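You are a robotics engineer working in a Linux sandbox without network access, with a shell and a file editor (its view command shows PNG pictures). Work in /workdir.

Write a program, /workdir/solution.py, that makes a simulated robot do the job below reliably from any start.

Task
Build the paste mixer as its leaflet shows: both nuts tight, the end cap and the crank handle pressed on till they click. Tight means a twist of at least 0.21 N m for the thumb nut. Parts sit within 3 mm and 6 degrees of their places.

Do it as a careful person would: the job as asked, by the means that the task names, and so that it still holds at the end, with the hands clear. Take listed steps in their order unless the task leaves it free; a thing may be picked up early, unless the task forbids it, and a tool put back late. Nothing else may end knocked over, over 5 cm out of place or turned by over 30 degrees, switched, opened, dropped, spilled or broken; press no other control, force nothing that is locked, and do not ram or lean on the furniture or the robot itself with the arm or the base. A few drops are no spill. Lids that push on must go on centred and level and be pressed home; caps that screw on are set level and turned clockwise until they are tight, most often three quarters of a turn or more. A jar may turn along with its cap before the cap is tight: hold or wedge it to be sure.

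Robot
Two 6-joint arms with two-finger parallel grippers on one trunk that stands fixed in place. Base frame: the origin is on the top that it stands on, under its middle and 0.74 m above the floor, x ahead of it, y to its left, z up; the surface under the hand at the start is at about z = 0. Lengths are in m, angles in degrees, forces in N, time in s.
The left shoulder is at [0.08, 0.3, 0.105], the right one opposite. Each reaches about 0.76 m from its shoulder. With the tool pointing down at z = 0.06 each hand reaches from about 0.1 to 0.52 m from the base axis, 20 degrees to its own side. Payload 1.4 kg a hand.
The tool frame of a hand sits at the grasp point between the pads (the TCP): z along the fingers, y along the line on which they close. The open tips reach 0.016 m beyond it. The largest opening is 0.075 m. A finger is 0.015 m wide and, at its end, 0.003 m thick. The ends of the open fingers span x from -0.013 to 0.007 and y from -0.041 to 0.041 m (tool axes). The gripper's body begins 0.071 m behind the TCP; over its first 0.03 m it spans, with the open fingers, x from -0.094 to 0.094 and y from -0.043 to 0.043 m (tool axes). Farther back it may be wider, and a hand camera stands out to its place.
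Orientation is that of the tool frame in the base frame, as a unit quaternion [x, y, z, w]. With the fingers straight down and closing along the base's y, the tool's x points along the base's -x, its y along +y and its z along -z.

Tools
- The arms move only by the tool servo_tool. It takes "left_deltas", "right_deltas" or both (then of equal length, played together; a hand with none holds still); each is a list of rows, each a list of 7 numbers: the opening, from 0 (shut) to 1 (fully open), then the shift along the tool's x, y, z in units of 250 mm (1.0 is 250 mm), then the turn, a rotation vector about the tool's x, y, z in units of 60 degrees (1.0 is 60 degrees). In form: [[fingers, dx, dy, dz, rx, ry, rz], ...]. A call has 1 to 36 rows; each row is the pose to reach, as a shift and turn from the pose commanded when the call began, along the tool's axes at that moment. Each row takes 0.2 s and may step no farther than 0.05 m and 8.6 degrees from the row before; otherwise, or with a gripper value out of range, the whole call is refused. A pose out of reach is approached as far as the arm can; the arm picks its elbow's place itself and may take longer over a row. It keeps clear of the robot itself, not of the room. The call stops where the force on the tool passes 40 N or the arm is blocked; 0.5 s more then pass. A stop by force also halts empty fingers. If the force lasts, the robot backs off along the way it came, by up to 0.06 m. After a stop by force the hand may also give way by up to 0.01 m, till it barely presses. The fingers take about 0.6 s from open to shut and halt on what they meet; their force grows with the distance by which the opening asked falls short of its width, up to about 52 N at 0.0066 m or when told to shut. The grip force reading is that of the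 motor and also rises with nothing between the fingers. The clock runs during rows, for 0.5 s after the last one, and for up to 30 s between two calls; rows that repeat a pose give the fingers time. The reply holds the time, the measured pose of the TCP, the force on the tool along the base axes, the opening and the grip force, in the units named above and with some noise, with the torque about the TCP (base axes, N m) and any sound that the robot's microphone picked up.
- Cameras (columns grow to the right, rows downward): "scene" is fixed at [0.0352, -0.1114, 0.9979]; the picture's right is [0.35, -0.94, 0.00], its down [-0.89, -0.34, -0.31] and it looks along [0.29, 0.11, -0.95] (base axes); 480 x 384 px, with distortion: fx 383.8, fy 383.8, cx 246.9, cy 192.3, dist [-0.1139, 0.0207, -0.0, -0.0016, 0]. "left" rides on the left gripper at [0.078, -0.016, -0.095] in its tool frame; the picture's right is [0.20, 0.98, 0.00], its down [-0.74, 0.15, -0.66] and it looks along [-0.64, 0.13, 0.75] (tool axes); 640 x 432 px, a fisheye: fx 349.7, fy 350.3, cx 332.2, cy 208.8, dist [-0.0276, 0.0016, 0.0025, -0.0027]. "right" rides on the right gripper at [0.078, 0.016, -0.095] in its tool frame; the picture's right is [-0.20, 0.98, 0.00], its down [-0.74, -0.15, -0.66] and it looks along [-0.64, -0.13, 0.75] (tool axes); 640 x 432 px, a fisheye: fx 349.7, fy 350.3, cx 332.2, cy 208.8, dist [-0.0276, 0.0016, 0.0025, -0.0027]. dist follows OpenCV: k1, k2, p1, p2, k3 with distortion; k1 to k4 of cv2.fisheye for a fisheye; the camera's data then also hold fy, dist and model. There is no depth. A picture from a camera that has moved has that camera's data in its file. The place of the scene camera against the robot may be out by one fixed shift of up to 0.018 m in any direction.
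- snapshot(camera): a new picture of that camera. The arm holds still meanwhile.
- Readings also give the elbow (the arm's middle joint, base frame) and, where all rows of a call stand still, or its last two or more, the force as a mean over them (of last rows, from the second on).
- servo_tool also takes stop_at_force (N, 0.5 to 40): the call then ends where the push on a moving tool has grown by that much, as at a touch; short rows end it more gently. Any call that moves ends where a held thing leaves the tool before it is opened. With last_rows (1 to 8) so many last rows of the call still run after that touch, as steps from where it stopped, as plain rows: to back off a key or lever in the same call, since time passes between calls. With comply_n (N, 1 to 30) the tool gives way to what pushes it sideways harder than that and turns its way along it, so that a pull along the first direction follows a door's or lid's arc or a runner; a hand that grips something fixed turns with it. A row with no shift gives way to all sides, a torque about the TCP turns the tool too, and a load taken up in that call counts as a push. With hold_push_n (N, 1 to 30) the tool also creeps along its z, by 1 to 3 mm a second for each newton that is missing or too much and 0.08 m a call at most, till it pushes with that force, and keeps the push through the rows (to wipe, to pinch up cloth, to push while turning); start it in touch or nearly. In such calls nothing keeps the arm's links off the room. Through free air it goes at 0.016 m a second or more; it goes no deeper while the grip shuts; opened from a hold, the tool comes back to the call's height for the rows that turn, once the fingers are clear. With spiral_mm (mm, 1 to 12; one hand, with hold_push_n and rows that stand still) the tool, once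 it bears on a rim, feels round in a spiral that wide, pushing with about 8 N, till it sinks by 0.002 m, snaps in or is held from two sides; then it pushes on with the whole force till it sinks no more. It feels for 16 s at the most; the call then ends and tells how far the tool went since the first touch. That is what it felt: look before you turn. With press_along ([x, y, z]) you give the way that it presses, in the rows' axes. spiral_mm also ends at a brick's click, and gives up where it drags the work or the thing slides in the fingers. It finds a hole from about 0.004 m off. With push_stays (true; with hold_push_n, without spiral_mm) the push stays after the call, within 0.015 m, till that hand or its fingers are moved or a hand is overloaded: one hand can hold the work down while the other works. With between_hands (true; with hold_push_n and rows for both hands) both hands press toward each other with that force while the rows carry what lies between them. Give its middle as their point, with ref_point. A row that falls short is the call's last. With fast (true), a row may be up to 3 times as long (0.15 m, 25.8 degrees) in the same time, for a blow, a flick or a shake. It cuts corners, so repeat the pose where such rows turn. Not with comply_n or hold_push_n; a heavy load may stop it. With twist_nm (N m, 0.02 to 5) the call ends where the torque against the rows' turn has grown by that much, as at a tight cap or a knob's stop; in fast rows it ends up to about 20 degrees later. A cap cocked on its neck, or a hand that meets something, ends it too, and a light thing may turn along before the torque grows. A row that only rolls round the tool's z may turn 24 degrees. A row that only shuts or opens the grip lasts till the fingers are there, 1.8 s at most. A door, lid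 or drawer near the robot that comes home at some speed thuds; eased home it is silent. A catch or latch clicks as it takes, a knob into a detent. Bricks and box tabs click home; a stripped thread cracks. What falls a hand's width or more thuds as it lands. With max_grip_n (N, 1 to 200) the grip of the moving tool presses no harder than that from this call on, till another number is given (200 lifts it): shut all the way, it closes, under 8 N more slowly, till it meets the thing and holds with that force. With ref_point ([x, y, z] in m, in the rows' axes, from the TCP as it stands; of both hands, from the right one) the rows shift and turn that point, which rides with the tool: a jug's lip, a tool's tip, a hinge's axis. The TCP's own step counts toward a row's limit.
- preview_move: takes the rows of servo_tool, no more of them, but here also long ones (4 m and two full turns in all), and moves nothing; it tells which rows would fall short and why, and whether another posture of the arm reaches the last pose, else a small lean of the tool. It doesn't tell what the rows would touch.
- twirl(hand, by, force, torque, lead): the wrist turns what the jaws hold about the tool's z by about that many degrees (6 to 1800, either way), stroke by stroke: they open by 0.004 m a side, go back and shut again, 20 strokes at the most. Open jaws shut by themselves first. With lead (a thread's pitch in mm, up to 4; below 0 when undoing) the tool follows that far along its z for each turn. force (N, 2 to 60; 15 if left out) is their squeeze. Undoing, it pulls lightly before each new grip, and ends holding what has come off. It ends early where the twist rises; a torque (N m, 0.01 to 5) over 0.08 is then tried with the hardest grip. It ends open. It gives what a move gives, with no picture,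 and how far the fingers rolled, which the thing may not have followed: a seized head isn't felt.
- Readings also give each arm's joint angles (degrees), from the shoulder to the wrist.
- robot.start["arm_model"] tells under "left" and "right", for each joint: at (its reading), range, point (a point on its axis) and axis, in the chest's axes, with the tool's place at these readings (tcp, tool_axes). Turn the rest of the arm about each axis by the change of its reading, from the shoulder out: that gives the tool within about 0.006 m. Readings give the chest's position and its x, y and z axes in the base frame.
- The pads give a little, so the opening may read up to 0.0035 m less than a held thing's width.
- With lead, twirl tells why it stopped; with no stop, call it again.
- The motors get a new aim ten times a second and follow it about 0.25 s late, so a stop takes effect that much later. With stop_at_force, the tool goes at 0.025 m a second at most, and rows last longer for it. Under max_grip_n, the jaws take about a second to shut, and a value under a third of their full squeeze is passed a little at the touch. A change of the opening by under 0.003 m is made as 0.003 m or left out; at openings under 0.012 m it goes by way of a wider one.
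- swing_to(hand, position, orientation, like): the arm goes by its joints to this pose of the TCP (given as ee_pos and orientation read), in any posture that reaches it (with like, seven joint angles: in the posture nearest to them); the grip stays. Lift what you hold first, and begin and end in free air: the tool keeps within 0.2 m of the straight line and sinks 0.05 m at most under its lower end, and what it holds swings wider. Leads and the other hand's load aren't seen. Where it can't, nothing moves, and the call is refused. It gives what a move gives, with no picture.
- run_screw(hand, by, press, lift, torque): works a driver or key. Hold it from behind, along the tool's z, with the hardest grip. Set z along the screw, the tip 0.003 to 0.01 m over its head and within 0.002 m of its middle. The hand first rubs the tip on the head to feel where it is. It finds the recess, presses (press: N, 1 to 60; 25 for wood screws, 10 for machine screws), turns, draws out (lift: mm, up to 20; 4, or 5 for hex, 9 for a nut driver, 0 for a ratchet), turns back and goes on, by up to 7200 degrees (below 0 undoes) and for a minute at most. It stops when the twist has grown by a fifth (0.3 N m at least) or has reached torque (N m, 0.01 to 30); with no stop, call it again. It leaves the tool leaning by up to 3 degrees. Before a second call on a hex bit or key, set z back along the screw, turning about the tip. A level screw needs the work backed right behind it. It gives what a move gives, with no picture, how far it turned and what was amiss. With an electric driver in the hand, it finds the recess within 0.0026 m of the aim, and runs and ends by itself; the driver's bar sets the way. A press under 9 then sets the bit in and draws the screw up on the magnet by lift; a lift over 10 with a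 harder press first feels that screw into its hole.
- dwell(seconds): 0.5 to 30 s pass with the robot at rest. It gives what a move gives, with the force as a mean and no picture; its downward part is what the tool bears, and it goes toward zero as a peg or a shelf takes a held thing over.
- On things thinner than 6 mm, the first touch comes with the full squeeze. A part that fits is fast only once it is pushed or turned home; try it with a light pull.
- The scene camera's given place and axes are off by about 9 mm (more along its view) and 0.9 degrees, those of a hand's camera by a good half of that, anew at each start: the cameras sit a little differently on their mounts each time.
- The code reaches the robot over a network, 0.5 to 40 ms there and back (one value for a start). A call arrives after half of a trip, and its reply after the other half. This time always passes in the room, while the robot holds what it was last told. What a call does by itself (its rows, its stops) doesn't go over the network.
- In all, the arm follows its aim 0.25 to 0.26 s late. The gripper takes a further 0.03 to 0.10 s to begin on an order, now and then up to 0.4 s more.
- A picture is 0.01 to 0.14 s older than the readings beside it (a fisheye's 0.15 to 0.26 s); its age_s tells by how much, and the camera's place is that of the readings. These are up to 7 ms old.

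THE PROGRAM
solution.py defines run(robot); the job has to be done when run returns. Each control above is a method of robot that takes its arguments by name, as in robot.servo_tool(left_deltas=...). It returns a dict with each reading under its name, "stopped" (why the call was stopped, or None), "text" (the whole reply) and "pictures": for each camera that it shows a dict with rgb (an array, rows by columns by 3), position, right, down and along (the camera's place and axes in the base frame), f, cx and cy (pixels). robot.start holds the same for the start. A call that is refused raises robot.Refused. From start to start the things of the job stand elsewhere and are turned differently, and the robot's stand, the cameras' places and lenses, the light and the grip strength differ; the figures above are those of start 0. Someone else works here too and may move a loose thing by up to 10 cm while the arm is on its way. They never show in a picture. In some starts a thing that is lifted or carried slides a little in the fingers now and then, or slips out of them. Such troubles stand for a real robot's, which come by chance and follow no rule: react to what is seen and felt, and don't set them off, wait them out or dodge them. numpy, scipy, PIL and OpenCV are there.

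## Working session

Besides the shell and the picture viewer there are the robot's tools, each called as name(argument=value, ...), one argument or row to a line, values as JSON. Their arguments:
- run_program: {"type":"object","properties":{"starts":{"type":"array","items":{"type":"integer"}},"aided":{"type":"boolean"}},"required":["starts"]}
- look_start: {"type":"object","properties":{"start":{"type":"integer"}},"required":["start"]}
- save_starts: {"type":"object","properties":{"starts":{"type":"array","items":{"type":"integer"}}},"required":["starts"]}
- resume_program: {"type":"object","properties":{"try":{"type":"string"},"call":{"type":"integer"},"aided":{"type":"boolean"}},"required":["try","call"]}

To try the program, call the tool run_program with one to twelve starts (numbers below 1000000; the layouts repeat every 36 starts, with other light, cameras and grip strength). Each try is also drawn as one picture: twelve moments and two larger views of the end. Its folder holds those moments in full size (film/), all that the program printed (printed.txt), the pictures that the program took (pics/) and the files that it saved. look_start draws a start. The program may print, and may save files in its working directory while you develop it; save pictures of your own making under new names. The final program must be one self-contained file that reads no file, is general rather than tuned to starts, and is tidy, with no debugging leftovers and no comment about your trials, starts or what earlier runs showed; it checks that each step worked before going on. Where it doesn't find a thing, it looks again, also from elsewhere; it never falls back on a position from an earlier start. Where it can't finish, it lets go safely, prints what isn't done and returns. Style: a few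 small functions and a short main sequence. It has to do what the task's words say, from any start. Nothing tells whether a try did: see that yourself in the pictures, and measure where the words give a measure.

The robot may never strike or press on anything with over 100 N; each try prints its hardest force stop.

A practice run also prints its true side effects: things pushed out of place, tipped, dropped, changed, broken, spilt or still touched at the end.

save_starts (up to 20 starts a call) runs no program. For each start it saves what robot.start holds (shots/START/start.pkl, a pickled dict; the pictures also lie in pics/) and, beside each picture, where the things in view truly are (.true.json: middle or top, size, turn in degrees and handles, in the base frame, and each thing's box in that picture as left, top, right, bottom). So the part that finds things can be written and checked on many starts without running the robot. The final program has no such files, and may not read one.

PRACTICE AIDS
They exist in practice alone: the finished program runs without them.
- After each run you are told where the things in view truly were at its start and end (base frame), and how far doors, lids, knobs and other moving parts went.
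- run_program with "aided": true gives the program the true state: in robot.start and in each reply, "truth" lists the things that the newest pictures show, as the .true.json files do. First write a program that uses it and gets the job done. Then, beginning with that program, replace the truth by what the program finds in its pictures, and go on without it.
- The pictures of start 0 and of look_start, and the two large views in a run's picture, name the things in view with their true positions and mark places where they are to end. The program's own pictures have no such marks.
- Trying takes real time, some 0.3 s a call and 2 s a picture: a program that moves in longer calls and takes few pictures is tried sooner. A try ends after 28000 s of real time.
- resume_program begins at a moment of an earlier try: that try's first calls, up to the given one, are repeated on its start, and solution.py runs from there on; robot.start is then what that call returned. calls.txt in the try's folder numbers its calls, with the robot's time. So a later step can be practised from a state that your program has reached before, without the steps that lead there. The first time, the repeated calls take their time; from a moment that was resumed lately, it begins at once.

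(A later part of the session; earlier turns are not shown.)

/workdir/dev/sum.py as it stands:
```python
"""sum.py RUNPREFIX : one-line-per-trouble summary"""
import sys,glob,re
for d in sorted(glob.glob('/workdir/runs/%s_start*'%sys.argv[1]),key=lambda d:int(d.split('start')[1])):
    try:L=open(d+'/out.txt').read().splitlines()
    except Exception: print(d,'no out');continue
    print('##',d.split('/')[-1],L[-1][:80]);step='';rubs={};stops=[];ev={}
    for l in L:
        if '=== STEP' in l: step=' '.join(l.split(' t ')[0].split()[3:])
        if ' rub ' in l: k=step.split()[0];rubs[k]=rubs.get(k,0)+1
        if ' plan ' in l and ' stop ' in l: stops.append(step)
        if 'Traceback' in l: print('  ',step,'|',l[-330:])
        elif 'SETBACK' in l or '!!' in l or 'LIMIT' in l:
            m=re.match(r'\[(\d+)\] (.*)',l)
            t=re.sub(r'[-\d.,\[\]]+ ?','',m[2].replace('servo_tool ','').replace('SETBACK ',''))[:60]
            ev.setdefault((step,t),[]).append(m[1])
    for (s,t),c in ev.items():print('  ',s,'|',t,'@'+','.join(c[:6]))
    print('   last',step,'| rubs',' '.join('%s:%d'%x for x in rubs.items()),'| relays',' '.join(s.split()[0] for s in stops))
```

run_program(
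  starts=[49,53,59,90,72,73,74,75,76,77,78,79],
  aided=true,
)

```text
start 49: the program ran to its end; ended at 1279 s after 1147 calls; force stops 0; side effects: none; picture: runs/031_start49/film.png
truly, at the start (base frame, m): mixer base middle [0.355, 0.23, 0.066], turned -90.0 degrees; mixer bowl middle [0.164, 0.482, 0.024], turned -29.0 degrees; gear deck middle [0.394, 0.606, 0.025], turned -110.0 degrees; gear cover middle [0.464, 0.505, 0.015], turned -103.0 degrees; long sleeve middle [0.163, 0.244, 0.028], turned -87.0 degrees; short sleeve middle [0.247, 0.262, 0.015], turned 29.0 degrees; beater middle [0.148, 0.004, 0.013], turned -145.0 degrees; small gear middle [0.33, -0.165, 0.01], turned -152.0 degrees; long sleeve middle [0.233, 0.337, 0.028], turned -61.0 degrees; short sleeve middle [0.134, -0.096, 0.015], turned 175.0 degrees; beater middle [0.247, 0.124, 0.013], turned -144.0 degrees; small gear middle [0.49, 0.171, 0.01], turned -43.0 degrees; bush middle [0.251, 0.028, 0.004], turned -113.0 degrees; drive gear middle [0.095, 0.12, 0.035], turned 16.0 degrees; crank arm middle [0.475, 0.275, 0.015], turned 113.0 degrees; thumb nut middle [0.382, 0.026, 0.007], turned -126.0 degrees
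truly, at the end (base frame, m): mixer base middle [0.355, 0.23, 0.066], turned -90.0 degrees; mixer bowl middle [0.355, 0.229, 0.04], turned -120.0 degrees; gear deck middle [0.355, 0.23, 0.085], turned -90.0 degrees; gear cover middle [0.355, 0.23, 0.11], turned -90.0 degrees; long sleeve middle [0.355, 0.126, 0.044], turned -117.0 degrees; short sleeve middle [0.355, 0.334, 0.093], turned 119.0 degrees; beater middle [0.356, 0.212, 0.064], turned 135.0 degrees; small gear middle [0.356, 0.248, 0.095], turned -150.0 degrees; long sleeve middle [0.355, 0.334, 0.044], turned -16.0 degrees; short sleeve middle [0.354, 0.126, 0.093], turned 175.0 degrees; beater middle [0.355, 0.248, 0.064], turned 120.0 degrees; small gear middle [0.356, 0.212, 0.095], turned -45.0 degrees; drive gear middle [0.354, 0.168, 0.121], turned 0.0 degrees; crank arm middle [0.354, 0.145, 0.148], turned -90.0 degrees; thumb nut middle [0.355, 0.334, 0.12], turned -103.0 degrees; thumb nut middle [0.355, 0.126, 0.12], turned 123.0 degrees
Setback: the bowl was not where it had been seen
The paste mixer is built.

start 53: the program ran to its end; ended at 1243 s after 1132 calls; force stops 0; side effects: none; picture: runs/031_start53/film.png
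truly, at the start (base frame, m): mixer base middle [0.355, 0.13, 0.066], turned -90.0 degrees; mixer bowl middle [0.222, 0.466, 0.024], turned 5.0 degrees; gear deck middle [0.409, 0.443, 0.025], turned -94.0 degrees; gear cover middle [0.491, 0.437, 0.015], turned -94.0 degrees; long sleeve middle [0.191, 0.053, 0.028], turned 32.0 degrees; short sleeve middle [0.23, 0.118, 0.015], turned 79.0 degrees; beater middle [0.159, -0.11, 0.013], turned 161.0 degrees; small gear middle [0.485, 0.235, 0.01], turned 110.0 degrees; long sleeve middle [0.513, 0.113, 0.028], turned -111.0 degrees; short sleeve middle [0.259, 0.036, 0.015], turned -11.0 degrees; beater middle [0.491, -0.004, 0.013], turned -110.0 degrees; small gear middle [0.283, -0.062, 0.01], turned -119.0 degrees; drive gear middle [0.57, -0.172, 0.035], turned -32.0 degrees; crank arm middle [0.395, -0.167, 0.015], turned -161.0 degrees; thumb nut middle [0.169, 0.193, 0.007], turned 113.0 degrees; thumb nut middle [0.307, 0.321, 0.007], turned 48.0 degrees
truly, at the end (base frame, m): mixer base middle [0.355, 0.13, 0.066], turned -90.0 degrees; mixer bowl middle [0.354, 0.13, 0.04], turned -129.0 degrees; gear deck middle [0.355, 0.13, 0.085], turned -90.0 degrees; gear cover middle [0.355, 0.129, 0.11], turned -90.0 degrees; long sleeve middle [0.355, 0.026, 0.044], turned 31.0 degrees; beater middle [0.355, 0.112, 0.064], turned 135.0 degrees; small gear middle [0.354, 0.112, 0.095], turned 135.0 degrees; long sleeve middle [0.355, 0.234, 0.044], turned -110.0 degrees; short sleeve middle [0.354, 0.026, 0.093], turned -12.0 degrees; drive gear middle [0.355, 0.067, 0.121], turned 4.0 degrees; crank arm middle [0.356, 0.044, 0.148], turned -86.0 degrees; thumb nut middle [0.355, 0.026, 0.12], turned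 89.0 degrees; crank handle middle [0.358, 0.02, 0.156], turned 163.0 degrees; end cap middle [0.354, 0.065, 0.153], turned 128.0 degrees; column middle [0.265, -0.435, 0.024], turned -90.0 degrees; boiler middle [0.27, -0.54, 0.033], turned -90.0 degrees
Setback: something is in the arm's way
Setback: the crank was not where it had been seen
The paste mixer is built.

start 59: the program ran to its end; ended at 1168 s after 1038 calls; force stops 0; side effects: none; picture: runs/031_start59/film.png
truly, at the start (base frame, m): mixer base middle [0.324, 0.003, 0.066], turned -91.0 degrees; mixer bowl middle [0.181, 0.199, 0.024], turned -179.0 degrees; gear deck middle [0.323, 0.342, 0.013], turned -85.0 degrees; gear cover middle [0.486, 0.323, 0.015], turned -90.0 degrees; long sleeve middle [0.49, 0.121, 0.028], turned -123.0 degrees; short sleeve middle [0.194, -0.042, 0.015], turned 110.0 degrees; beater middle [0.494, -0.018, 0.013], turned 21.0 degrees; small gear middle [0.467, -0.328, 0.01], turned 111.0 degrees; long sleeve middle [0.221, 0.084, 0.028], turned 121.0 degrees; short sleeve middle [0.445, 0.165, 0.015], turned -75.0 degrees; beater middle [0.395, -0.193, 0.013], turned -21.0 degrees; small gear middle [0.49, -0.103, 0.01], turned 58.0 degrees; bush middle [0.228, -0.115, 0.004], turned -150.0 degrees; drive gear middle [0.385, -0.41, 0.035], turned -37.0 degrees; crank arm middle [0.037, -0.114, 0.015], turned -57.0 degrees; thumb nut middle [0.163, 0.017, 0.007], turned -81.0 degrees
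truly, at the end (base frame, m): mixer base middle [0.324, 0.003, 0.066], turned -91.0 degrees; mixer bowl middle [0.325, 0.003, 0.04], turned 134.0 degrees; gear deck middle [0.325, 0.003, 0.085], turned -91.0 degrees; gear cover middle [0.324, 0.003, 0.11], turned -91.0 degrees; long sleeve middle [0.322, -0.101, 0.044], turned -170.0 degrees; short sleeve middle [0.322, -0.102, 0.093], turned 138.0 degrees; beater middle [0.325, 0.021, 0.064], turned 88.0 degrees; small gear middle [0.324, 0.021, 0.095], turned 178.0 degrees; small gear middle [0.324, -0.014, 0.095], turned 74.0 degrees; drive gear middle [0.323, -0.059, 0.121], turned -1.0 degrees; crank arm middle [0.323, -0.082, 0.148], turned -91.0 degrees; thumb nut middle [0.326, 0.107, 0.12], turned -74.0 degrees; thumb nut middle [0.322, -0.101, 0.12], turned 59.0 degrees; crank handle middle [0.322, -0.106, 0.156], turned -91.0 degrees; end cap middle [0.323, -0.061, 0.153], turned 97.0 degrees; column middle [0.265, -0.535, 0.024], turned -90.0 degrees
The paste mixer is built.

start 90: the program ran to its end; ended at 1241 s after 1110 calls; force stops 0; side effects: none; picture: runs/031_start90/film.png
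truly, at the start (base frame, m): mixer base middle [0.355, 0.33, 0.066], turned -90.0 degrees; mixer bowl middle [0.15, 0.49, 0.024], turned 24.0 degrees; gear deck middle [0.368, 0.609, 0.025], turned -80.0 degrees; gear cover middle [0.449, 0.624, 0.015], turned -80.0 degrees; long sleeve middle [0.236, 0.121, 0.028], turned -56.0 degrees; short sleeve middle [0.34, 0.126, 0.015], turned 169.0 degrees; beater middle [0.11, 0.163, 0.013], turned 65.0 degrees; small gear middle [0.099, 0.061, 0.01], turned -19.0 degrees; long sleeve middle [0.275, 0.51, 0.028], turned -133.0 degrees; short sleeve middle [0.26, 0.443, 0.015], turned 79.0 degrees; beater middle [0.584, 0.063, 0.013], turned -40.0 degrees; small gear middle [0.236, 0.316, 0.01], turned -113.0 degrees; bush middle [0.319, 0.081, 0.004], turned -35.0 degrees; drive gear middle [0.283, 0.001, 0.035], turned -63.0 degrees; crank arm middle [0.487, 0.408, 0.015], turned 138.0 degrees; thumb nut middle [0.226, 0.242, 0.007], turned -15.0 degrees
truly, at the end (base frame, m): mixer base middle [0.355, 0.33, 0.066], turned -90.0 degrees; mixer bowl middle [0.351, 0.33, 0.04], turned -19.0 degrees; gear deck middle [0.355, 0.331, 0.085], turned -90.0 degrees; gear cover middle [0.355, 0.331, 0.11], turned -90.0 degrees; long sleeve middle [0.355, 0.226, 0.044], turned -146.0 degrees; short sleeve middle [0.354, 0.226, 0.093], turned 124.0 degrees; beater middle [0.355, 0.349, 0.064], turned 84.0 degrees; small gear middle [0.355, 0.349, 0.095], turned -7.0 degrees; long sleeve middle [0.355, 0.434, 0.044], turned -163.0 degrees; short sleeve middle [0.354, 0.434, 0.093], turned 34.0 degrees; beater middle [0.355, 0.312, 0.064], turned 50.0 degrees; small gear middle [0.355, 0.312, 0.095], turned 44.0 degrees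; drive gear middle [0.355, 0.269, 0.121], turned 3.0 degrees; crank arm middle [0.355, 0.246, 0.148], turned -87.0 degrees; thumb nut middle [0.355, 0.226, 0.12], turned 19.0 degrees; thumb nut middle [0.355, 0.434, 0.12], turned 21.0 degrees
Setback: something is in the arm's way
Setback: no free way for the arm
Setback: something is in the arm's way
The paste mixer is built.

start 72: the program ran to its end; ended at 1283 s after 1144 calls; force stops 0; side effects: none; picture: runs/031_start72/film.png
truly, at the start (base frame, m): mixer base middle [0.335, 0.132, 0.066], turned -88.0 degrees; mixer bowl middle [0.278, 0.436, 0.024], turned 8.0 degrees; gear deck middle [0.406, 0.403, 0.025], turned -86.0 degrees; gear cover middle [0.487, 0.408, 0.015], turned -86.0 degrees; long sleeve middle [0.297, -0.124, 0.028], turned 178.0 degrees; short sleeve middle [0.183, 0.185, 0.015], turned 25.0 degrees; beater middle [0.38, -0.106, 0.013], turned -2.0 degrees; small gear middle [0.498, 0.086, 0.01], turned -151.0 degrees; long sleeve middle [0.438, 0.03, 0.028], turned 55.0 degrees; short sleeve middle [0.218, 0.043, 0.015], turned 65.0 degrees; beater middle [0.529, -0.167, 0.013], turned 48.0 degrees; small gear middle [0.166, -0.127, 0.01], turned -129.0 degrees; bush middle [0.295, -0.245, 0.004], turned -142.0 degrees; drive gear middle [0.201, -0.025, 0.035], turned -39.0 degrees; thumb nut middle [0.505, 0.193, 0.007], turned -31.0 degrees; thumb nut middle [0.167, 0.233, 0.007], turned -86.0 degrees
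truly, at the end (base frame, m): mixer base middle [0.335, 0.132, 0.066], turned -88.0 degrees; mixer bowl middle [0.335, 0.132, 0.04], turned -111.0 degrees; gear deck middle [0.336, 0.132, 0.085], turned -88.0 degrees; gear cover middle [0.335, 0.132, 0.11], turned -88.0 degrees; long sleeve middle [0.34, 0.028, 0.044], turned -149.0 degrees; short sleeve middle [0.33, 0.236, 0.093], turned 117.0 degrees; beater middle [0.335, 0.15, 0.064], turned 92.0 degrees; small gear middle [0.337, 0.113, 0.095], turned 137.0 degrees; long sleeve middle [0.331, 0.236, 0.044], turned 58.0 degrees; short sleeve middle [0.339, 0.028, 0.093], turned 67.0 degrees; beater middle [0.337, 0.113, 0.064], turned 139.0 degrees; small gear middle [0.335, 0.15, 0.095], turned -178.0 degrees; drive gear middle [0.338, 0.07, 0.12], turned -86.0 degrees; crank arm middle [0.34, 0.048, 0.148], turned -86.0 degrees; thumb nut middle [0.339, 0.028, 0.12], turned -64.0 degrees; thumb nut middle [0.331, 0.236, 0.12], turned -136.0 degrees
Setback: the small gear was not where it had been seen
The paste mixer is built.

start 73: the program ran to its end; ended at 1150 s after 1013 calls; force stops 0; side effects: none; picture: runs/031_start73/film.png
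truly, at the start (base frame, m): mixer base middle [0.408, -0.035, 0.066], turned -94.0 degrees; mixer bowl middle [0.15, 0.13, 0.024], turned 169.0 degrees; gear deck middle [0.349, 0.304, 0.013], turned 92.0 degrees; gear cover middle [0.49, 0.273, 0.015], turned -87.0 degrees; long sleeve middle [0.33, 0.16, 0.028], turned -4.0 degrees; short sleeve middle [0.35, -0.227, 0.015], turned -129.0 degrees; beater middle [0.344, -0.362, 0.013], turned -13.0 degrees; small gear middle [0.114, -0.105, 0.01], turned -144.0 degrees; long sleeve middle [0.146, -0.018, 0.028], turned 58.0 degrees; short sleeve middle [0.132, 0.031, 0.015], turned 174.0 degrees; beater middle [0.233, -0.097, 0.013], turned 53.0 degrees; small gear middle [0.195, -0.335, 0.01], turned -32.0 degrees; bush middle [0.238, -0.135, 0.004], turned -49.0 degrees; drive gear middle [0.609, -0.253, 0.035], turned -23.0 degrees; crank arm middle [0.29, -0.492, 0.015], turned 36.0 degrees; thumb nut middle [0.239, -0.234, 0.007], turned 72.0 degrees
truly, at the end (base frame, m): mixer base middle [0.408, -0.035, 0.066], turned -94.0 degrees; mixer bowl middle [0.409, -0.035, 0.04], turned 135.0 degrees; gear deck middle [0.408, -0.035, 0.085], turned -94.0 degrees; gear cover middle [0.408, -0.034, 0.11], turned -94.0 degrees; long sleeve middle [0.416, 0.069, 0.044], turned 7.0 degrees; short sleeve middle [0.4, -0.139, 0.093], turned -59.0 degrees; beater middle [0.406, -0.053, 0.064], turned 71.0 degrees; small gear middle [0.406, -0.053, 0.095], turned -108.0 degrees; long sleeve middle [0.4, -0.138, 0.044], turned 8.0 degrees; short sleeve middle [0.416, 0.069, 0.093], turned -145.0 degrees; beater middle [0.409, -0.017, 0.064], turned 55.0 degrees; small gear middle [0.41, -0.017, 0.095], turned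 146.0 degrees; drive gear middle [0.403, -0.096, 0.12], turned -1.0 degrees; crank arm middle [0.403, -0.117, 0.149], turned -91.0 degrees; thumb nut middle [0.4, -0.138, 0.12], turned 105.0 degrees; thumb nut middle [0.416, 0.069, 0.12], turned -92.0 degrees
Setback: the arm does not reach so far
The paste mixer is built.

start 74: the program ran to its end; ended at 1795 s after 1629 calls; force stops 0; side effects: mx block was pushed out of place; picture: runs/031_start74/film.png
truly, at the start (base frame, m): mixer base middle [0.305, 0.13, 0.066], turned -90.0 degrees; mixer bowl middle [0.183, 0.349, 0.024], turned -96.0 degrees; gear deck middle [0.339, 0.414, 0.025], turned -87.0 degrees; gear cover middle [0.421, 0.419, 0.015], turned -87.0 degrees; long sleeve middle [0.121, 0.129, 0.028], turned -154.0 degrees; short sleeve middle [0.221, 0.446, 0.015], turned -25.0 degrees; beater middle [0.43, 0.162, 0.013], turned 128.0 degrees; small gear middle [0.346, -0.179, 0.01], turned 94.0 degrees; long sleeve middle [0.405, 0.245, 0.028], turned -35.0 degrees; beater middle [0.439, 0.006, 0.013], turned -170.0 degrees; small gear middle [0.376, -0.32, 0.01], turned 131.0 degrees; bush middle [0.538, -0.142, 0.004], turned 5.0 degrees; drive gear middle [0.225, -0.063, 0.035], turned -101.0 degrees; crank arm middle [0.116, -0.053, 0.015], turned -149.0 degrees; thumb nut middle [0.33, -0.122, 0.007], turned -102.0 degrees; thumb nut middle [0.17, 0.039, 0.007], turned -28.0 degrees
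truly, at the end (base frame, m): mixer base middle [0.305, 0.13, 0.066], turned -90.0 degrees; mixer bowl middle [0.304, 0.131, 0.04], turned -116.0 degrees; gear deck middle [0.305, 0.13, 0.085], turned -90.0 degrees; gear cover middle [0.305, 0.13, 0.11], turned -90.0 degrees; long sleeve middle [0.305, 0.026, 0.044], turned -169.0 degrees; short sleeve middle [0.305, 0.026, 0.093], turned 169.0 degrees; beater middle [0.305, 0.148, 0.064], turned 90.0 degrees; small gear middle [0.304, 0.112, 0.095], turned 0.0 degrees; small gear middle [0.305, 0.148, 0.095], turned -172.0 degrees; drive gear middle [0.306, 0.068, 0.121], turned -164.0 degrees; crank arm middle [0.313, 0.045, 0.148], turned -74.0 degrees; thumb nut middle [0.305, 0.026, 0.12], turned -123.0 degrees; thumb nut middle [0.305, 0.234, 0.12], turned -1.0 degrees; crank handle middle [0.32, 0.022, 0.155], turned 53.0 degrees; end cap middle [0.306, 0.066, 0.154], turned -86.0 degrees; column middle [0.215, -0.435, 0.024], turned -90.0 degrees
Setback: the small gear sits badly in the fingers
Setback: the handle does not go down
Setback: the handle does not go down
Setback: the handle does not go down
Setback: the handle has not stayed in its place
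Setback: the handle sits badly in the fingers
Setback: something is in the arm's way
Setback: something is in the arm's way
Setback: stopped in row 6 (right hand): the held thing left the tool; the commanded pose is now the measured one
The paste mixer is built.

start 75: the program ran to its end; ended at 1215 s after 1077 calls; force stops 0; side effects: none; picture: runs/031_start75/film.png
truly, at the start (base frame, m): mixer base middle [0.355, -0.02, 0.066], turned -90.0 degrees; mixer bowl middle [0.215, 0.219, 0.024], turned 142.0 degrees; gear deck middle [0.376, 0.323, 0.025], turned 90.0 degrees; gear cover middle [0.477, 0.25, 0.015], turned -90.0 degrees; long sleeve middle [0.546, 0.292, 0.028], turned 55.0 degrees; short sleeve middle [0.37, -0.215, 0.015], turned 132.0 degrees; beater middle [0.499, 0.077, 0.013], turned -163.0 degrees; small gear middle [0.482, 0.009, 0.01], turned -174.0 degrees; long sleeve middle [0.341, 0.153, 0.028], turned -86.0 degrees; short sleeve middle [0.225, -0.071, 0.015], turned 43.0 degrees; beater middle [0.156, -0.063, 0.013], turned -120.0 degrees; small gear middle [0.446, -0.382, 0.01], turned -111.0 degrees; bush middle [0.414, -0.316, 0.004], turned 102.0 degrees; drive gear middle [0.194, -0.251, 0.035], turned -89.0 degrees; crank arm middle [0.49, -0.135, 0.015], turned 15.0 degrees; thumb nut middle [0.301, -0.269, 0.007], turned -51.0 degrees
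truly, at the end (base frame, m): mixer base middle [0.355, -0.02, 0.066], turned -90.0 degrees; mixer bowl middle [0.354, -0.019, 0.04], turned 98.0 degrees; gear deck middle [0.354, -0.02, 0.085], turned -90.0 degrees; gear cover middle [0.355, -0.02, 0.11], turned -90.0 degrees; long sleeve middle [0.355, -0.124, 0.044], turned -5.0 degrees; short sleeve middle [0.355, -0.124, 0.093], turned -153.0 degrees; beater middle [0.355, -0.002, 0.064], turned 121.0 degrees; small gear middle [0.354, -0.039, 0.095], turned -162.0 degrees; long sleeve middle [0.355, 0.084, 0.044], turned -85.0 degrees; short sleeve middle [0.354, 0.084, 0.093], turned 58.0 degrees; beater middle [0.355, -0.039, 0.064], turned 106.0 degrees; small gear middle [0.355, -0.002, 0.095], turned -151.0 degrees; bush middle [0.354, -0.081, 0.082], turned 107.0 degrees; drive gear middle [0.355, -0.082, 0.121], turned -88.0 degrees; crank arm middle [0.357, -0.104, 0.148], turned -88.0 degrees; thumb nut middle [0.355, 0.084, 0.12], turned -42.0 degrees
Setback: the cap was not where it had been seen
The paste mixer is built.

start 76: the program ran to its end; ended at 1238 s after 1153 calls; force stops 0; side effects: none; picture: runs/031_start76/film.png
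truly, at the start (base frame, m): mixer base middle [0.341, -0.104, 0.066], turned -81.0 degrees; mixer bowl middle [0.158, 0.164, 0.024], turned -122.0 degrees; gear deck middle [0.383, 0.21, 0.025], turned -78.0 degrees; gear cover middle [0.463, 0.227, 0.015], turned -78.0 degrees; long sleeve middle [0.096, -0.047, 0.028], turned 106.0 degrees; short sleeve middle [0.207, -0.048, 0.015], turned -108.0 degrees; beater middle [0.472, 0.019, 0.013], turned 32.0 degrees; small gear middle [0.255, -0.418, 0.01], turned 133.0 degrees; long sleeve middle [0.164, 0.036, 0.028], turned 55.0 degrees; short sleeve middle [0.38, -0.332, 0.015], turned 103.0 degrees; beater middle [0.493, -0.453, 0.013], turned -144.0 degrees; small gear middle [0.149, -0.096, 0.01], turned 175.0 degrees; bush middle [0.503, -0.14, 0.004], turned -8.0 degrees; drive gear middle [0.293, -0.321, 0.035], turned 10.0 degrees; crank arm middle [0.215, -0.176, 0.015], turned 114.0 degrees; thumb nut middle [0.214, -0.333, 0.007], turned -33.0 degrees
truly, at the end (base frame, m): mixer base middle [0.341, -0.104, 0.066], turned -81.0 degrees; mixer bowl middle [0.341, -0.105, 0.04], turned -169.0 degrees; gear deck middle [0.341, -0.104, 0.085], turned -81.0 degrees; gear cover middle [0.341, -0.104, 0.11], turned -81.0 degrees; long sleeve middle [0.357, -0.206, 0.044], turned -36.0 degrees; short sleeve middle [0.324, -0.001, 0.093], turned -98.0 degrees; beater middle [0.338, -0.087, 0.064], turned 98.0 degrees; small gear middle [0.338, -0.087, 0.095], turned 99.0 degrees; long sleeve middle [0.324, -0.001, 0.044], turned 19.0 degrees; short sleeve middle [0.357, -0.207, 0.093], turned 52.0 degrees; beater middle [0.344, -0.123, 0.064], turned 54.0 degrees; small gear middle [0.344, -0.123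, 0.095], turned 144.0 degrees; drive gear middle [0.351, -0.165, 0.121], turned 7.0 degrees; crank arm middle [0.352, -0.187, 0.148], turned -83.0 degrees; thumb nut middle [0.357, -0.207, 0.12], turned -91.0 degrees; thumb nut middle [0.324, -0.001, 0.12], turned 79.0 degrees
The paste mixer is built.

start 77: the program ran to its end; ended at 1260 s after 1140 calls; force stops 0; side effects: none; picture: runs/031_start77/film.png
truly, at the start (base frame, m): mixer base middle [0.355, -0.07, 0.066], turned -90.0 degrees; mixer bowl middle [0.158, 0.135, 0.024], turned 8.0 degrees; gear deck middle [0.396, 0.192, 0.025], turned -94.0 degrees; gear cover middle [0.477, 0.187, 0.015], turned -94.0 degrees; long sleeve middle [0.261, 0.127, 0.028], turned -134.0 degrees; short sleeve middle [0.345, -0.308, 0.015], turned -58.0 degrees; beater middle [0.59, -0.409, 0.013], turned 111.0 degrees; small gear middle [0.252, -0.254, 0.01], turned 169.0 degrees; short sleeve middle [0.48, -0.008, 0.015], turned -121.0 degrees; beater middle [0.134, -0.437, 0.013], turned 81.0 degrees; small gear middle [0.205, -0.338, 0.01], turned -157.0 degrees; bush middle [0.249, -0.094, 0.004], turned 148.0 degrees; drive gear middle [0.408, -0.417, 0.035], turned -11.0 degrees; crank arm middle [0.074, -0.165, 0.015], turned -5.0 degrees; thumb nut middle [0.464, -0.187, 0.007], turned 19.0 degrees; thumb nut middle [0.163, 0.014, 0.007], turned 24.0 degrees
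truly, at the end (base frame, m): mixer base middle [0.355, -0.07, 0.066], turned -90.0 degrees; mixer bowl middle [0.353, -0.071, 0.04], turned -22.0 degrees; gear deck middle [0.355, -0.071, 0.085], turned -90.0 degrees; gear cover middle [0.355, -0.07, 0.11], turned -90.0 degrees; long sleeve middle [0.355, 0.034, 0.044], turned -165.0 degrees; short sleeve middle [0.354, -0.174, 0.093], turned 46.0 degrees; beater middle [0.356, -0.052, 0.064], turned 60.0 degrees; small gear middle [0.356, -0.089, 0.095], turned 134.0 degrees; long sleeve middle [0.355, -0.174, 0.044], turned -7.0 degrees; beater middle [0.356, -0.089, 0.064], turned 135.0 degrees; small gear middle [0.356, -0.053, 0.095], turned 60.0 degrees; drive gear middle [0.355, -0.132, 0.121], turned 2.0 degrees; crank arm middle [0.357, -0.154, 0.148], turned -88.0 degrees; thumb nut middle [0.355, -0.174, 0.12], turned -30.0 degrees; thumb nut middle [0.355, 0.034, 0.12], turned 35.0 degrees; crank handle middle [0.358, -0.178, 0.156], turned -122.0 degrees
The paste mixer is built.

start 78: the program ran to its end; ended at 1261 s after 1123 calls; force stops 0; side effects: none; picture: runs/031_start78/film.png
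truly, at the start (base frame, m): mixer base middle [0.355, 0.13, 0.066], turned -90.0 degrees; mixer bowl middle [0.276, 0.35, 0.024], turned -89.0 degrees; gear deck middle [0.395, 0.398, 0.025], turned -98.0 degrees; gear cover middle [0.476, 0.386, 0.015], turned -98.0 degrees; long sleeve middle [0.461, 0.114, 0.028], turned 16.0 degrees; beater middle [0.473, -0.256, 0.013], turned 156.0 degrees; small gear middle [0.189, -0.179, 0.01], turned 163.0 degrees; long sleeve middle [0.515, 0.176, 0.028], turned -55.0 degrees; beater middle [0.433, -0.036, 0.013], turned -38.0 degrees; small gear middle [0.261, -0.039, 0.01], turned 42.0 degrees; bush middle [0.121, 0.044, 0.004], turned 99.0 degrees; drive gear middle [0.469, 0.057, 0.035], turned 174.0 degrees; crank arm middle [0.366, -0.058, 0.015], turned -71.0 degrees; thumb nut middle [0.162, 0.28, 0.007], turned 138.0 degrees; thumb nut middle [0.316, -0.13, 0.007], turned -89.0 degrees; crank handle middle [0.186, 0.181, 0.011], turned -26.0 degrees
truly, at the end (base frame, m): mixer base middle [0.355, 0.13, 0.066], turned -90.0 degrees; mixer bowl middle [0.353, 0.129, 0.04], turned -120.0 degrees; gear deck middle [0.355, 0.13, 0.085], turned -90.0 degrees; gear cover middle [0.355, 0.13, 0.11], turned -90.0 degrees; long sleeve middle [0.355, 0.026, 0.044], turned -115.0 degrees; drive gear middle [0.355, 0.068, 0.121], turned 178.0 degrees; crank arm middle [0.353, 0.046, 0.148], turned -92.0 degrees; thumb nut middle [0.355, 0.026, 0.12], turned -98.0 degrees; crank handle middle [0.351, 0.022, 0.156], turned 137.0 degrees; end cap middle [0.354, 0.067, 0.153], turned -122.0 degrees; column middle [0.265, -0.435, 0.024], turned -90.0 degrees; boiler middle [0.27, -0.54, 0.033], turned -90.0 degrees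; dome middle [0.365, -0.455, 0.029], turned -90.0 degrees; plate rest middle [0.435, 0.392, 0.006], turned -98.0 degrees; petal basket middle [0.375, -0.55, 0.025], turned -90.0 degrees; swan neck middle [0.465, -0.48, 0.058], turned -90.0 degrees
Setback: the beater is not in the fingers
Setback: stopped in row 1 (right hand): the held thing left the tool; the commanded pose is now the measured one
Setback: the small gear sits badly in the fingers
The paste mixer is built.

start 79: the program ran to its end; ended at 1227 s after 1110 calls; force stops 0; side effects: none; picture: runs/031_start79/film.png
truly, at the start (base frame, m): mixer base middle [0.346, -0.016, 0.066], turned -92.0 degrees; mixer bowl middle [0.227, 0.202, 0.024], turned 170.0 degrees; gear deck middle [0.399, 0.319, 0.024], turned 97.0 degrees; gear cover middle [0.476, 0.268, 0.015], turned -90.0 degrees; long sleeve middle [0.236, 0.09, 0.028], turned 42.0 degrees; short sleeve middle [0.153, -0.152, 0.015], turned 147.0 degrees; beater middle [0.338, -0.186, 0.013], turned 77.0 degrees; long sleeve middle [0.246, -0.019, 0.028], turned -147.0 degrees; short sleeve middle [0.416, 0.148, 0.015], turned 178.0 degrees; beater middle [0.278, -0.237, 0.013], turned -109.0 degrees; small gear middle [0.477, 0.021, 0.01], turned 132.0 degrees; bush middle [0.21, 0.034, 0.004], turned 146.0 degrees; drive gear middle [0.429, -0.486, 0.035], turned -113.0 degrees; crank arm middle [0.346, -0.308, 0.015], turned 54.0 degrees; thumb nut middle [0.21, -0.084, 0.007], turned 111.0 degrees; thumb nut middle [0.493, -0.072, 0.007], turned 77.0 degrees
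truly, at the end (base frame, m): mixer base middle [0.346, -0.016, 0.066], turned -92.0 degrees; mixer bowl middle [0.346, -0.016, 0.04], turned 167.0 degrees; gear deck middle [0.346, -0.016, 0.085], turned -92.0 degrees; gear cover middle [0.346, -0.015, 0.11], turned -92.0 degrees; long sleeve middle [0.349, 0.089, 0.044], turned 41.0 degrees; short sleeve middle [0.343, -0.12, 0.093], turned 116.0 degrees; beater middle [0.346, 0.002, 0.064], turned 148.0 degrees; small gear middle [0.346, 0.003, 0.095], turned -122.0 degrees; long sleeve middle [0.344, -0.119, 0.044], turned 167.0 degrees; short sleeve middle [0.348, 0.088, 0.093], turned 176.0 degrees; beater middle [0.345, -0.034, 0.064], turned -106.0 degrees; small gear middle [0.345, -0.034, 0.095], turned 73.0 degrees; bush middle [0.344, -0.077, 0.082], turned 130.0 degrees; drive gear middle [0.344, -0.077, 0.121], turned -91.0 degrees; crank arm middle [0.344, -0.1, 0.148], turned -91.0 degrees; thumb nut middle [0.343, -0.12, 0.12], turned 57.0 degrees
Setback: the handle was not where it had been seen
The paste mixer is built.
```

```bash
cd /workdir && python3 dev/sum.py 031 | grep -v "heard''snap"
```

```text
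## 031_start49 [1147] END t 1279 real 2025 cpu 92
   2 bowl | the bowl was not where it had been seen @236
   last 17 handle | rubs 1:2 9:1 15:2 | relays 5 12 15 16
## 031_start53 [1132] END t 1243 real 1969 cpu 66
   8 small gear | something is in the arm's way @538
   15 crank | the crank was not where it had been seen @973
   last 17 handle | rubs  | relays 5 12
## 031_start59 [1038] END t 1168 real 1872 cpu 78
   last 17 handle | rubs 1:7 5:1 | relays 15
## 031_start72 [1144] END t 1283 real 2031 cpu 73
   8 small gear | the small gear was not where it had been seen @564
   13 nut | !! stopped in row (left hand): the held thing left the tool; @853,855
   last 17 handle | rubs 6:11 8:3 13:2 | relays 6 15
## 031_start73 [1013] END t 1150 real 1942 cpu 63
   7 drive gear | the arm does not reach so far @425
   last 17 handle | rubs 9:5 12:4 17:1 | relays 
## 031_start74 [1629] END t 1795 real 3620 cpu 97
   8 small gear | the small gear sits badly in the fingers @610
   17 handle | the handle does not go down @1197,1301,1405
   17 handle | !! None ('heard''thud') @1485
   17 handle | the handle has not stayed in its place @1503
   17 handle | the handle sits badly in the fingers @1519
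   17 handle | something is in the arm's way @1541,1552
   17 handle | !! stopped in row (right hand): the held thing left the tool @1559
   17 handle | stopped in row (right hand): the held thing left the tool; t @1559
   last 17 handle | rubs 1:4 4:2 6:10 15:2 17:143 | relays 5 17 17
## 031_start75 [1077] END t 1215 real 1986 cpu 71
   16 cap | the cap was not where it had been seen @978
   last 17 handle | rubs 5:10 17:1 | relays 6 15
## 031_start76 [1153] END t 1238 real 2133 cpu 62
   last 17 handle | rubs 0:1 16:3 17:35 | relays 5
## 031_start77 [1140] END t 1260 real 2063 cpu 80
   last 17 handle | rubs 0:4 15:3 | relays 5 15 17
## 031_start78 [1123] END t 1261 real 2025 cpu 75
   5 beater | !! stopped in row (right hand): the held thing left the tool @393,396
   5 beater | the beater is not in the fingers @395
   5 beater | stopped in row (right hand): the held thing left the tool; t @396
   9 small gear | the small gear sits badly in the fingers @610
   14 nut | !! stopped in row (left hand): the held thing left the tool; @961,963
   last 17 handle | rubs 0:5 5:2 9:10 | relays 6
## 031_start79 [1110] END t 1227 real 1903 cpu 77
   17 handle | the handle was not where it had been seen @1035
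   last 17 handle | rubs 0:3 1:3 | relays 5 15 17 17
## 031_start90 [1110] END t 1242 real 2034 cpu 91
   8 small gear | !! None ('left hand out of reachapproached as far as the arm @568
   8 small gear | something is in the arm's way @569
   8 small gear | no free way for the arm @570
   9 small gear | !! None ('left hand out of reachapproached as far as the arm @610
   9 small gear | something is in the arm's way @611
   14 nut | !! stopped in row (left hand): the held thing left the tool; @925,927,929
   last 17 handle | rubs 5:1 6:10 | relays 6 17
```

```bash
cd /workdir; for s in 90 77 78; do echo "# $s"; grep -E "RIM|  down" runs/031_start$s/out.txt | cut -c1-120; done; cat dev/st.sh; dev/st.sh 031 74 17 | grep -v " rub " | cut -c1-150 | head -70
```

```text
# 90
[251] RIM [0.8 1.8 0. ] | err [-0.7 0.8 0. ] tilt 0/0
[270] RIM [ 3.7 -1.3 0. ] | err [-0.5 0.8 0. ] tilt 0/0
[291] RIM [-1.7 0.8 0. ] | err [ 0.2 1.3 -0. ] tilt 0/0
[310] RIM [-0.3 -0.5 0. ] | err [-0.8 0.5 0. ] tilt 0/0
# 77
[254] RIM [-2.3 1.2 -0. ] | err [-0.2 -0.3 0. ] tilt 0/0
[269] RIM [-1.2 -2. -0. ] | err [-0.9 -0.1 -0. ] tilt 0/0
[286] RIM [ 0.5 -1.8 -0. ] | err [-0.2 -0.4 -0. ] tilt 0/0
[304] RIM [-0.5 -1.5 0. ] | err [ 0. -0.2 0. ] tilt 0/0
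# 78
[260] RIM [3. 3. 0.] | err [-0.1 1.1 -0. ] tilt 0/0
[285] RIM [0.7 2.2 0. ] | err [-0.6 0.8 -0. ] tilt 0/0
[302] RIM [-0.5 -1.2 0. ] | err [-0.2 -0.1 0. ] tilt 0/0
#!/bin/bash
# st.sh RUN START STEP
awk "/=== STEP $3 /{f=1} /=== STEP $(($3+1)) /{f=0} f" /workdir/runs/$1_start$2/out.txt | sed -E 's/servo_tool //; s/; the commanded pose is now the measured one//; s/\[ /[/g'
[1077] === STEP 17 handle t 1207 real 1876 cpu 69
[1077] plan handle right cost 7.7 stop 16 tilt 59 aside -0
[1082] seen 0.68
[1085] seen 0.74
[1091] gripped handle width 20.8 off [-0.7 -0.9 -0.9] | err [-0.4 -0.7 -0.8] tilt 91/90
[1094] held 0.58 [0.7 -1.1 -1.2 0.5 -0.8 -1.4] w 20.8 mixer 0.83 | err [-0.2 0.5 1.2] tilt 91/90
[1106] plan handle right cost 2.8 2 tilt 47 aside 0
[1110] seen 0.97
[1113] seen 0.95
[1120] gripped handle width 20.8 off [0.6 0.1 0.1] | err [0.2 3.8 0.5] tilt 91/90
[1123] held 0.76 [0.2 -0.1 -0.2 -0.1 0.2 -0.1] w 20.8 mixer 1.00 | err [-0.2 3.4 -0.1] tilt 90/90
[1127] held 0.84 [0.1 0.1 -0.5 -0.4 -1.3 -0.7] w 20.8 mixer 0.63 | err [1.5 0.6 2.1] tilt 2/1
[1127] parent 0.39 [0.4 0.1 49. 0. 0. -0.2] | err [-2.4 0.5 2.5] tilt 0/5 dyaw -0
[1131] held 0.88 [0.1 0. -0.3 -0. -0.3 -0. ] w 20.8 mixer 0.63 | err [1. 0.5 2.9] tilt 1/2
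[1131] parent 0.40 [0.4 0.1 49. 0. 0. -0.2] | err [-2.4 0.5 2.5] tilt 0/5 dyaw -0
[1134] sunk [3.5 -0.9 17.2] twist 0 [-0.1, 2.3, 3.2] | err [1.8 1.3 1.7] tilt 1/3
[1147] held 0.85 [0.2 -0. -0.3 0.1 -0.2 0.1] w 20.8 mixer 0.53 | err [2.1 1.3 2.7] tilt 0/2
[1152] sunk [1.9 1.8 17.5] twist 0 [0.8, 4.7, 4.2] | err [1.7 -0.5 2. ] tilt 1/3
[1165] held 0.85 [0.2 0. -0.2 0.1 -0. 0.1] w 20.8 mixer 0.57 | err [2.1 0.9 3.2] tilt 0/2
[1170] sunk [1.9 0.5 18. ] twist 0 [-0.1, 2.0, 3.0] | err [2.1 0.2 2.5] tilt 1/3
[1183] held 0.92 [0.1 0. -0.2 0. 0.1 0. ] w 20.8 mixer 0.57 | err [2.3 1.4 2.7] tilt 0/2
[1187] sunk [2.2 -0.2 18. ] twist 0 [0.5, 1.8, 2.8] | err [1.8 0.1 2.5] tilt 2/4
[1197] SETBACK the handle does not go down
[1209] plan handle right cost 3.0 2 tilt 46 aside 0
[1213] seen 0.96
[1216] seen 0.77
[1222] gripped handle width 20.8 off [-0.8 -0.9 0.7] | err [-0.4 -0.2 -0.5] tilt 90/90
[1225] held 0.77 [-0.9 -0.1 -1. -0.5 -0.4 -0.6] w 20.8 mixer 0.73 | -
[1229] held 0.91 [0.1 0. -0.2 0. -0.4 0. ] w 20.8 mixer 0.62 | err [1.2 0.7 3. ] tilt 1/1
[1229] parent 0.29 [0.4 0.1 49. 0. 0. -0.2] | err [-2.5 -0.5 2.5] tilt 0/5 dyaw -2
[1235] held 0.91 [0.1 0. -0.1 -0. -0.2 -0. ] w 20.8 mixer 0.86 | err [0.7 0.5 3.2] tilt 0/1
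[1235] parent 0.40 [0.4 0.1 49. 0. 0. -0.2] | err [-2.5 -0.5 2.5] tilt 0/5 dyaw -2
[1238] sunk [2.8 -0.2 17.2] twist 0 [0.4, 2.3, 2.6] | err [1.8 0.7 2.7] tilt 2/3
[1251] jolt base 0.32 -> 0.97
[1251] jolt base 0.97 -> 0.97
[1251] held 0.88 [0. -0. -0.1 -0. -0.4 -0. ] w 20.8 mixer 0.97 | err [0.9 0.4 1.6] tilt 1/2
[1254] sunk [2.8 -0.4 15.7] twist 0 [-1.0, 2.8, 2.2] | err [1. -0.2 1.2] tilt 1/3
[1267] held 0.94 [-0. 0. -0. -0.2 0.1 -0.3] w 20.8 mixer 0.96 | err [0.8 -0.1 1.8] tilt 1/2
[1272] sunk [2. 0.2 16. ] twist 0 [-0.1, 3.4, 4.7] | err [0.4 -1.8 1.5] tilt 1/3
[1285] held 0.90 [0. 0. -0. -0. -0.1 -0.1] w 20.8 mixer 0.96 | err [0.8 -0.1 2. ] tilt 1/2
[1291] sunk [0.9 0.9 16.5] twist 0 [1.1, 1.0, 1.7] | err [0.4 -0.6 2.1] tilt 1/3
[1301] SETBACK the handle does not go down
[1313] plan handle right cost 2.9 2 tilt 47 aside 0
[1317] seen 1.00
[1320] seen 0.97
[1325] gripped handle width 20.8 off [-0.7 -0.6 0.1] | -
[1328] held 0.66 [-0.5 -0.1 -0.6 -0.3 1.2 -0.3] w 20.8 mixer 0.77 | -
[1332] held 0.69 [0.1 -0. -0.2 -0. 0.2 -0. ] w 20.8 mixer 0.89 | err [0.8 0.3 2. ] tilt 0/1
[1332] parent 0.47 [0.4 0.1 49. 0. 0. -0.2] | err [-2.5 -1.5 2.5] tilt 0/6 dyaw -3
[1337] held 0.69 [0.1 0.1 -0.1 -0.1 -0. -0.2] w 20.8 mixer 0.68 | err [1.1 0.8 1.8] tilt 0/1
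[1337] parent 0.47 [0.4 0.1 49. 0. 0. -0.2] | err [-2.5 -1.5 2.5] tilt 0/6 dyaw -3
[1340] sunk [2.9 0.3 16.8] twist 0 [-0.2, 1.7, 2.5] | err [1.5 1. 2.4] tilt 1/1
[1353] held 0.87 [0. 0. -0.5 0.1 -2.4 0.1] w 20.8 mixer 0.62 | err [1.2 1.2 2.5] tilt 2/0
[1359] sunk [1.2 0.3 16.8] twist 0 [0.1, 0.6, 2.2] | err [0.9 -0.7 2.3] tilt 1/3
[1372] held 0.91 [0.1 -0. -0.2 -0.2 -0.1 -0.2] w 20.8 mixer 0.59 | err [1.3 1. 3. ] tilt 1/3
[1377] sunk [2. 1. 17.5] twist 0 [0.0, 1.8, 1.9] | err [0.7 -0.6 3. ] tilt 1/3
[1390] held 0.81 [-0. -0. 0.1 -0. 0.2 -0. ] w 20.8 mixer 0.66 | err [1.6 0.1 2.8] tilt 0/2
[1395] sunk [1.3 0.9 16.9] twist 0 [0.4, 3.1, 4.0] | err [0.4 -1.3 2.5] tilt 1/3
[1405] SETBACK the handle does not go down
[1417] plan handle right cost 2.8 2 tilt 45 aside 0
[1421] seen 0.97
[1424] seen 0.84
[1429] gripped handle width 20.8 off [-1.4 -0.4 -1. ] | -
[1432] held 0.94 [0. -0.1 -0.5 -0.4 -0.6 -0.6] w 20.8 mixer 0.81 | -
[1436] held 0.67 [0.3 0. -0.4 -0. 0.2 0. ] w 20.8 mixer 0.67 | err [1.7 1. 2. ] tilt 0/2
[1436] parent 0.15 [0.4 0.1 49. 0. 0. -0.2] | err [-2.5 -2.5 2.5] tilt 0/6 dyaw -5
[1440] held 0.70 [0.1 0. -0.2 0.1 0.2 0.2] w 20.8 mixer 0.60 | err [1.9 0.6 2.1] tilt 0/2
[1440] parent 0.18 [0.4 0.1 49. 0. 0. -0.2] | err [-2.5 -2.5 2.5] tilt 0/6 dyaw -5
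[1446] sunk [2.4 0.4 16.5] twist 0 [-1.5, -2.2, 1.5] | err [2.2 1.8 2. ] tilt 1/2
[1459] held 0.81 [0.3 0. -0.2 -0.1 0.9 -0.1] w 20.8 mixer 0.70 | err [2.1 0.4 2.6] tilt 2/2
```

```bash
cd /workdir && for d in runs/031_start* runs/029_start{48,50,51,52,56,57,58}; do echo "# ${d:5} $(grep 'FITTED crank' $d/out.txt | tail -1| cut -d' ' -f4-)"; awk '/STEP 17/{f=1} f&&/parent/{l=$0} END{print "    ", l}' $d/out.txt | sed -E 's/\[[0-9]+\] //'; echo "    $(grep 'FITTED handle' $d/out.txt | tail -1| cut -d' ' -f4-)"; done | sed -E 's/\[ +/[/g; s/ +/ /g' | paste - - - | cut -c1-250
```

```text
# 031_start49 0.99 [3.5 -0.1 -0.9 -0.8 4.4 -0.1] | err [1.5 0.1 0. ] tilt 4/5 dyaw -0	 parent 0.93 [-0.5 0.1 49.1 -0.1 0.4 -0.3] | err [0. 1.1 2. ] tilt 1/3 dyaw -0	 0.98 [-3.7 -1.2 -2.3 4.6 0.2 -0.4] | -
# 031_start53 0.66 [-0. 0.2 -1.1 -0.1 0.3 -0.3] | err [-2.3 0.5 1.4] tilt 0/3 dyaw -0	 parent 0.48 [0.1 -0.1 48.9 0. 0. -0.3] | err [0.2 -0. 2.4] tilt 0/2 dyaw -0	 0.95 [2.8 -2.3 -2.9 2. 1.2 -0. ] | err [-1.7 -0.8 1.5] tilt 3/6
# 031_start59 0.59 [-0.6 -0.2 -1.9 0. 0.3 -0.3] | err [-3.7 0.3 0.8] tilt 0/5 dyaw -0	 parent 0.76 [0.8 -0.2 48.9 0. 0. -0. ] | err [-1.8 -0.7 2.4] tilt 0/5 dyaw -0	 0.94 [-1.8 1. -2.5 0.8 -3.7 0. ] | -
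# 031_start72 0.77 [2.1 -0.1 -0.7 -0.2 0. -0.2] | err [0.1 -0.7 1.9] tilt 0/4 dyaw -1	 parent 0.78 [0.7 0.5 49. 0. 0. 0.1] | err [0.8 -0.1 2.6] tilt 0/2 dyaw -1	 0.56 [0.4 -2. -3.4 1.8 -0.4 -0.3] | -
# 031_start73 0.78 [-1.2 -0.1 -0.7 0.4 0. -0.2] | err [-0.6 0.2 1.7] tilt 1/2 dyaw -0	 parent 0.69 [-0. 0.1 48.9 -0. 0.6 -0.3] | err [0.5 -0.3 1.9] tilt 1/2 dyaw -0	 0.70 [2.7 -2.4 -0.2 0.6 -1.1 -0.6] | -
# 031_start74 0.56 [2. 0.3 -1.8 0.1 -0.3 -0.4] | err [-0.6 0.7 1. ] tilt 1/4 dyaw -0	 parent 0.81 [2. 1.9 48.9 -0.1 -0.3 12.9] | err [-0.4 0.3 2.5] tilt 0/6 dyaw -3	 0.60 [-0.1 -0.3 -3. 6.5 0.5 -0.5] | -
# 031_start75 0.57 [-0.3 -0.4 -1.4 -0.1 0.3 0.3] | err [-0.4 0.2 0. ] tilt 0/3 dyaw 0	 parent 0.71 [-0.2 0.1 48.8 -0. 0.5 0.1] | err [-0. 0.2 1.8] tilt 1/2 dyaw -0	 0.69 [1.3 -1.8 0.1 0.5 -1.8 -0.5] | -
# 031_start76 0.77 [1.5 -0.7 -1.3 -0.1 1. 0. ] | err [-0.4 -0.2 1. ] tilt 1/4 dyaw 0	 parent 0.87 [1.2 -0.4 48.9 0. 0.2 0.3] | err [-0.2 -0. 2.1] tilt 1/4 dyaw 0	 0.91 [-2.2 2.6 -2.4 1.2 -3.7 -0. ] | -
# 031_start77 0.69 [-0.3 0.6 -1.3 0.3 0.9 -0.2] | err [-1.4 0.9 0.5] tilt 1/4 dyaw -0	 parent 0.53 [-0.1 0.1 48.9 -0. 0. 0.3] | err [-0.2 0.1 1.9] tilt 1/2 dyaw -0	 0.67 [-1.1 -2.9 -1.1 -0.9 -2.1 0.1] | -
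# 031_start78 0.90 [0. 0.1 -2.5 -0.2 1.9 -0.9] | err [-1.7 0.6 -0.5] tilt 2/5 dyaw -0	 parent 0.64 [0.4 -0.2 48.9 -0. 0.1 -1. ] | err [3.1 -0.1 1.7] tilt 2/3 dyaw -0	 0.92 [-2.9 -0.4 -1.7 4.6 -2.2 0. ] | err [-0.6 -0.5 1.3] tilt 6/8
# 031_start79 0.76 [0.5 0.4 -0.7 0.3 -0.1 -0.3] | err [-0. -0. 1.6] tilt 1/4 dyaw -1	 parent 0.31 [0.3 0.3 49. 0. -0. -0.2] | err [1.7 -0.2 1.8] tilt 1/2 dyaw -2	 0.96 [-1.2 0.9 -2.4 0.9 -2.1 -0.2] | -
# 031_start90 0.74 [1.9 -0.5 -2.3 0.1 0.8 1.7] | err [-0.6 0.2 0.1] tilt 1/5 dyaw 0	 parent 0.86 [0.5 0. 48.9 0.1 0.1 1.4] | err [1.1 0.5 2.4] tilt 1/2 dyaw -0	 0.99 [-1.1 -0.9 -2.7 3. -4.6 -0.7] | -
# 029_start48 0.73 [0.6 0.6 -0.8 0.6 0.8 -0.4] | err [-0.1 0.8 1.5] tilt 1/3 dyaw -1	 parent 0.80 [-0.1 0.7 48.9 0.1 0. 0.1] | err [-0.2 0.6 2.2] tilt 1/3 dyaw -0	 0.85 [-0.1 -1.9 -3.1 3.2 0.8 -0.1] | -
# 029_start50 0.72 [1.5 0.5 0. 0.5 -0.2 -0.1] | err [-0.2 1.6 2.7] tilt 1/4 dyaw 0	 parent 0.54 [0.8 0.4 49.1 0. -0. 0. ] | err [0.1 1.6 2.6] tilt 0/3 dyaw -0	 0.86 [1.8 -0.5 -2.6 3. 0.3 -0.4] | -
# 029_start51 0.83 [2.6 0.1 -0.4 -0.5 2.8 0.1] | err [1.3 0.2 1.1] tilt 3/5 dyaw -1	 parent 0.64 [-1.9 -1.8 49.2 0.5 -1. 1.5] | err [0.6 -0.7 2.2] tilt 2/3 dyaw 0	 0.61 [-3.4 -0.1 -2.7 -4.4 0.1 0.3] | -
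# 029_start52 0.85 [2.2 -0.4 -0.5 -0.2 -0.1 -0.3] | err [0.6 -0.8 2.2] tilt 0/3 dyaw -0	 parent 0.93 [-0. 0.1 49.1 -0. -0. -0.2] | err [-0. 0.2 2.7] tilt 1/2 dyaw -0	 0.99 [-1.6 -0.7 -2.4 5.7 -1.3 0.1] | -
# 029_start56 0.79 [1.6 0.2 -0.6 0.6 -0.7 -0.3] | err [0.2 -0.1 2.1] tilt 1/3 dyaw -0	 parent 0.91 [0.4 0.1 49. 0.1 -0.1 0.1] | err [-0.3 0.2 2.4] tilt 0/3 dyaw 0	 0.83 [-0.1 -1. -2.1 3.3 0.3 -0.1] | -
# 029_start57 0.50 [2.4 -0.2 0.1 -0.1 -0.3 -0.2] | err [-0.9 0.4 2.6] tilt 0/5 dyaw -0	 parent 0.84 [1.2 -0.1 49.1 -0. -0. -0.3] | err [0.8 0.3 2.4] tilt 0/2 dyaw 1	 0.96 [-0.3 -4.6 -2.8 2.9 -0.4 -0.1] | -
# 029_start58 0.77 [2.7 -0.5 -0.4 0.5 4.5 -3.1] | err [2.5 0.6 0.3] tilt 5/5 dyaw -0	 parent 0.87 [-0.5 0.4 49. 0.6 0.5 -0.3] | err [0.2 0.8 1.3] tilt 3/5 dyaw 1	 0.80 [-1.1 0.1 0.1 -0.3 -1.8 -0.4] | -
```

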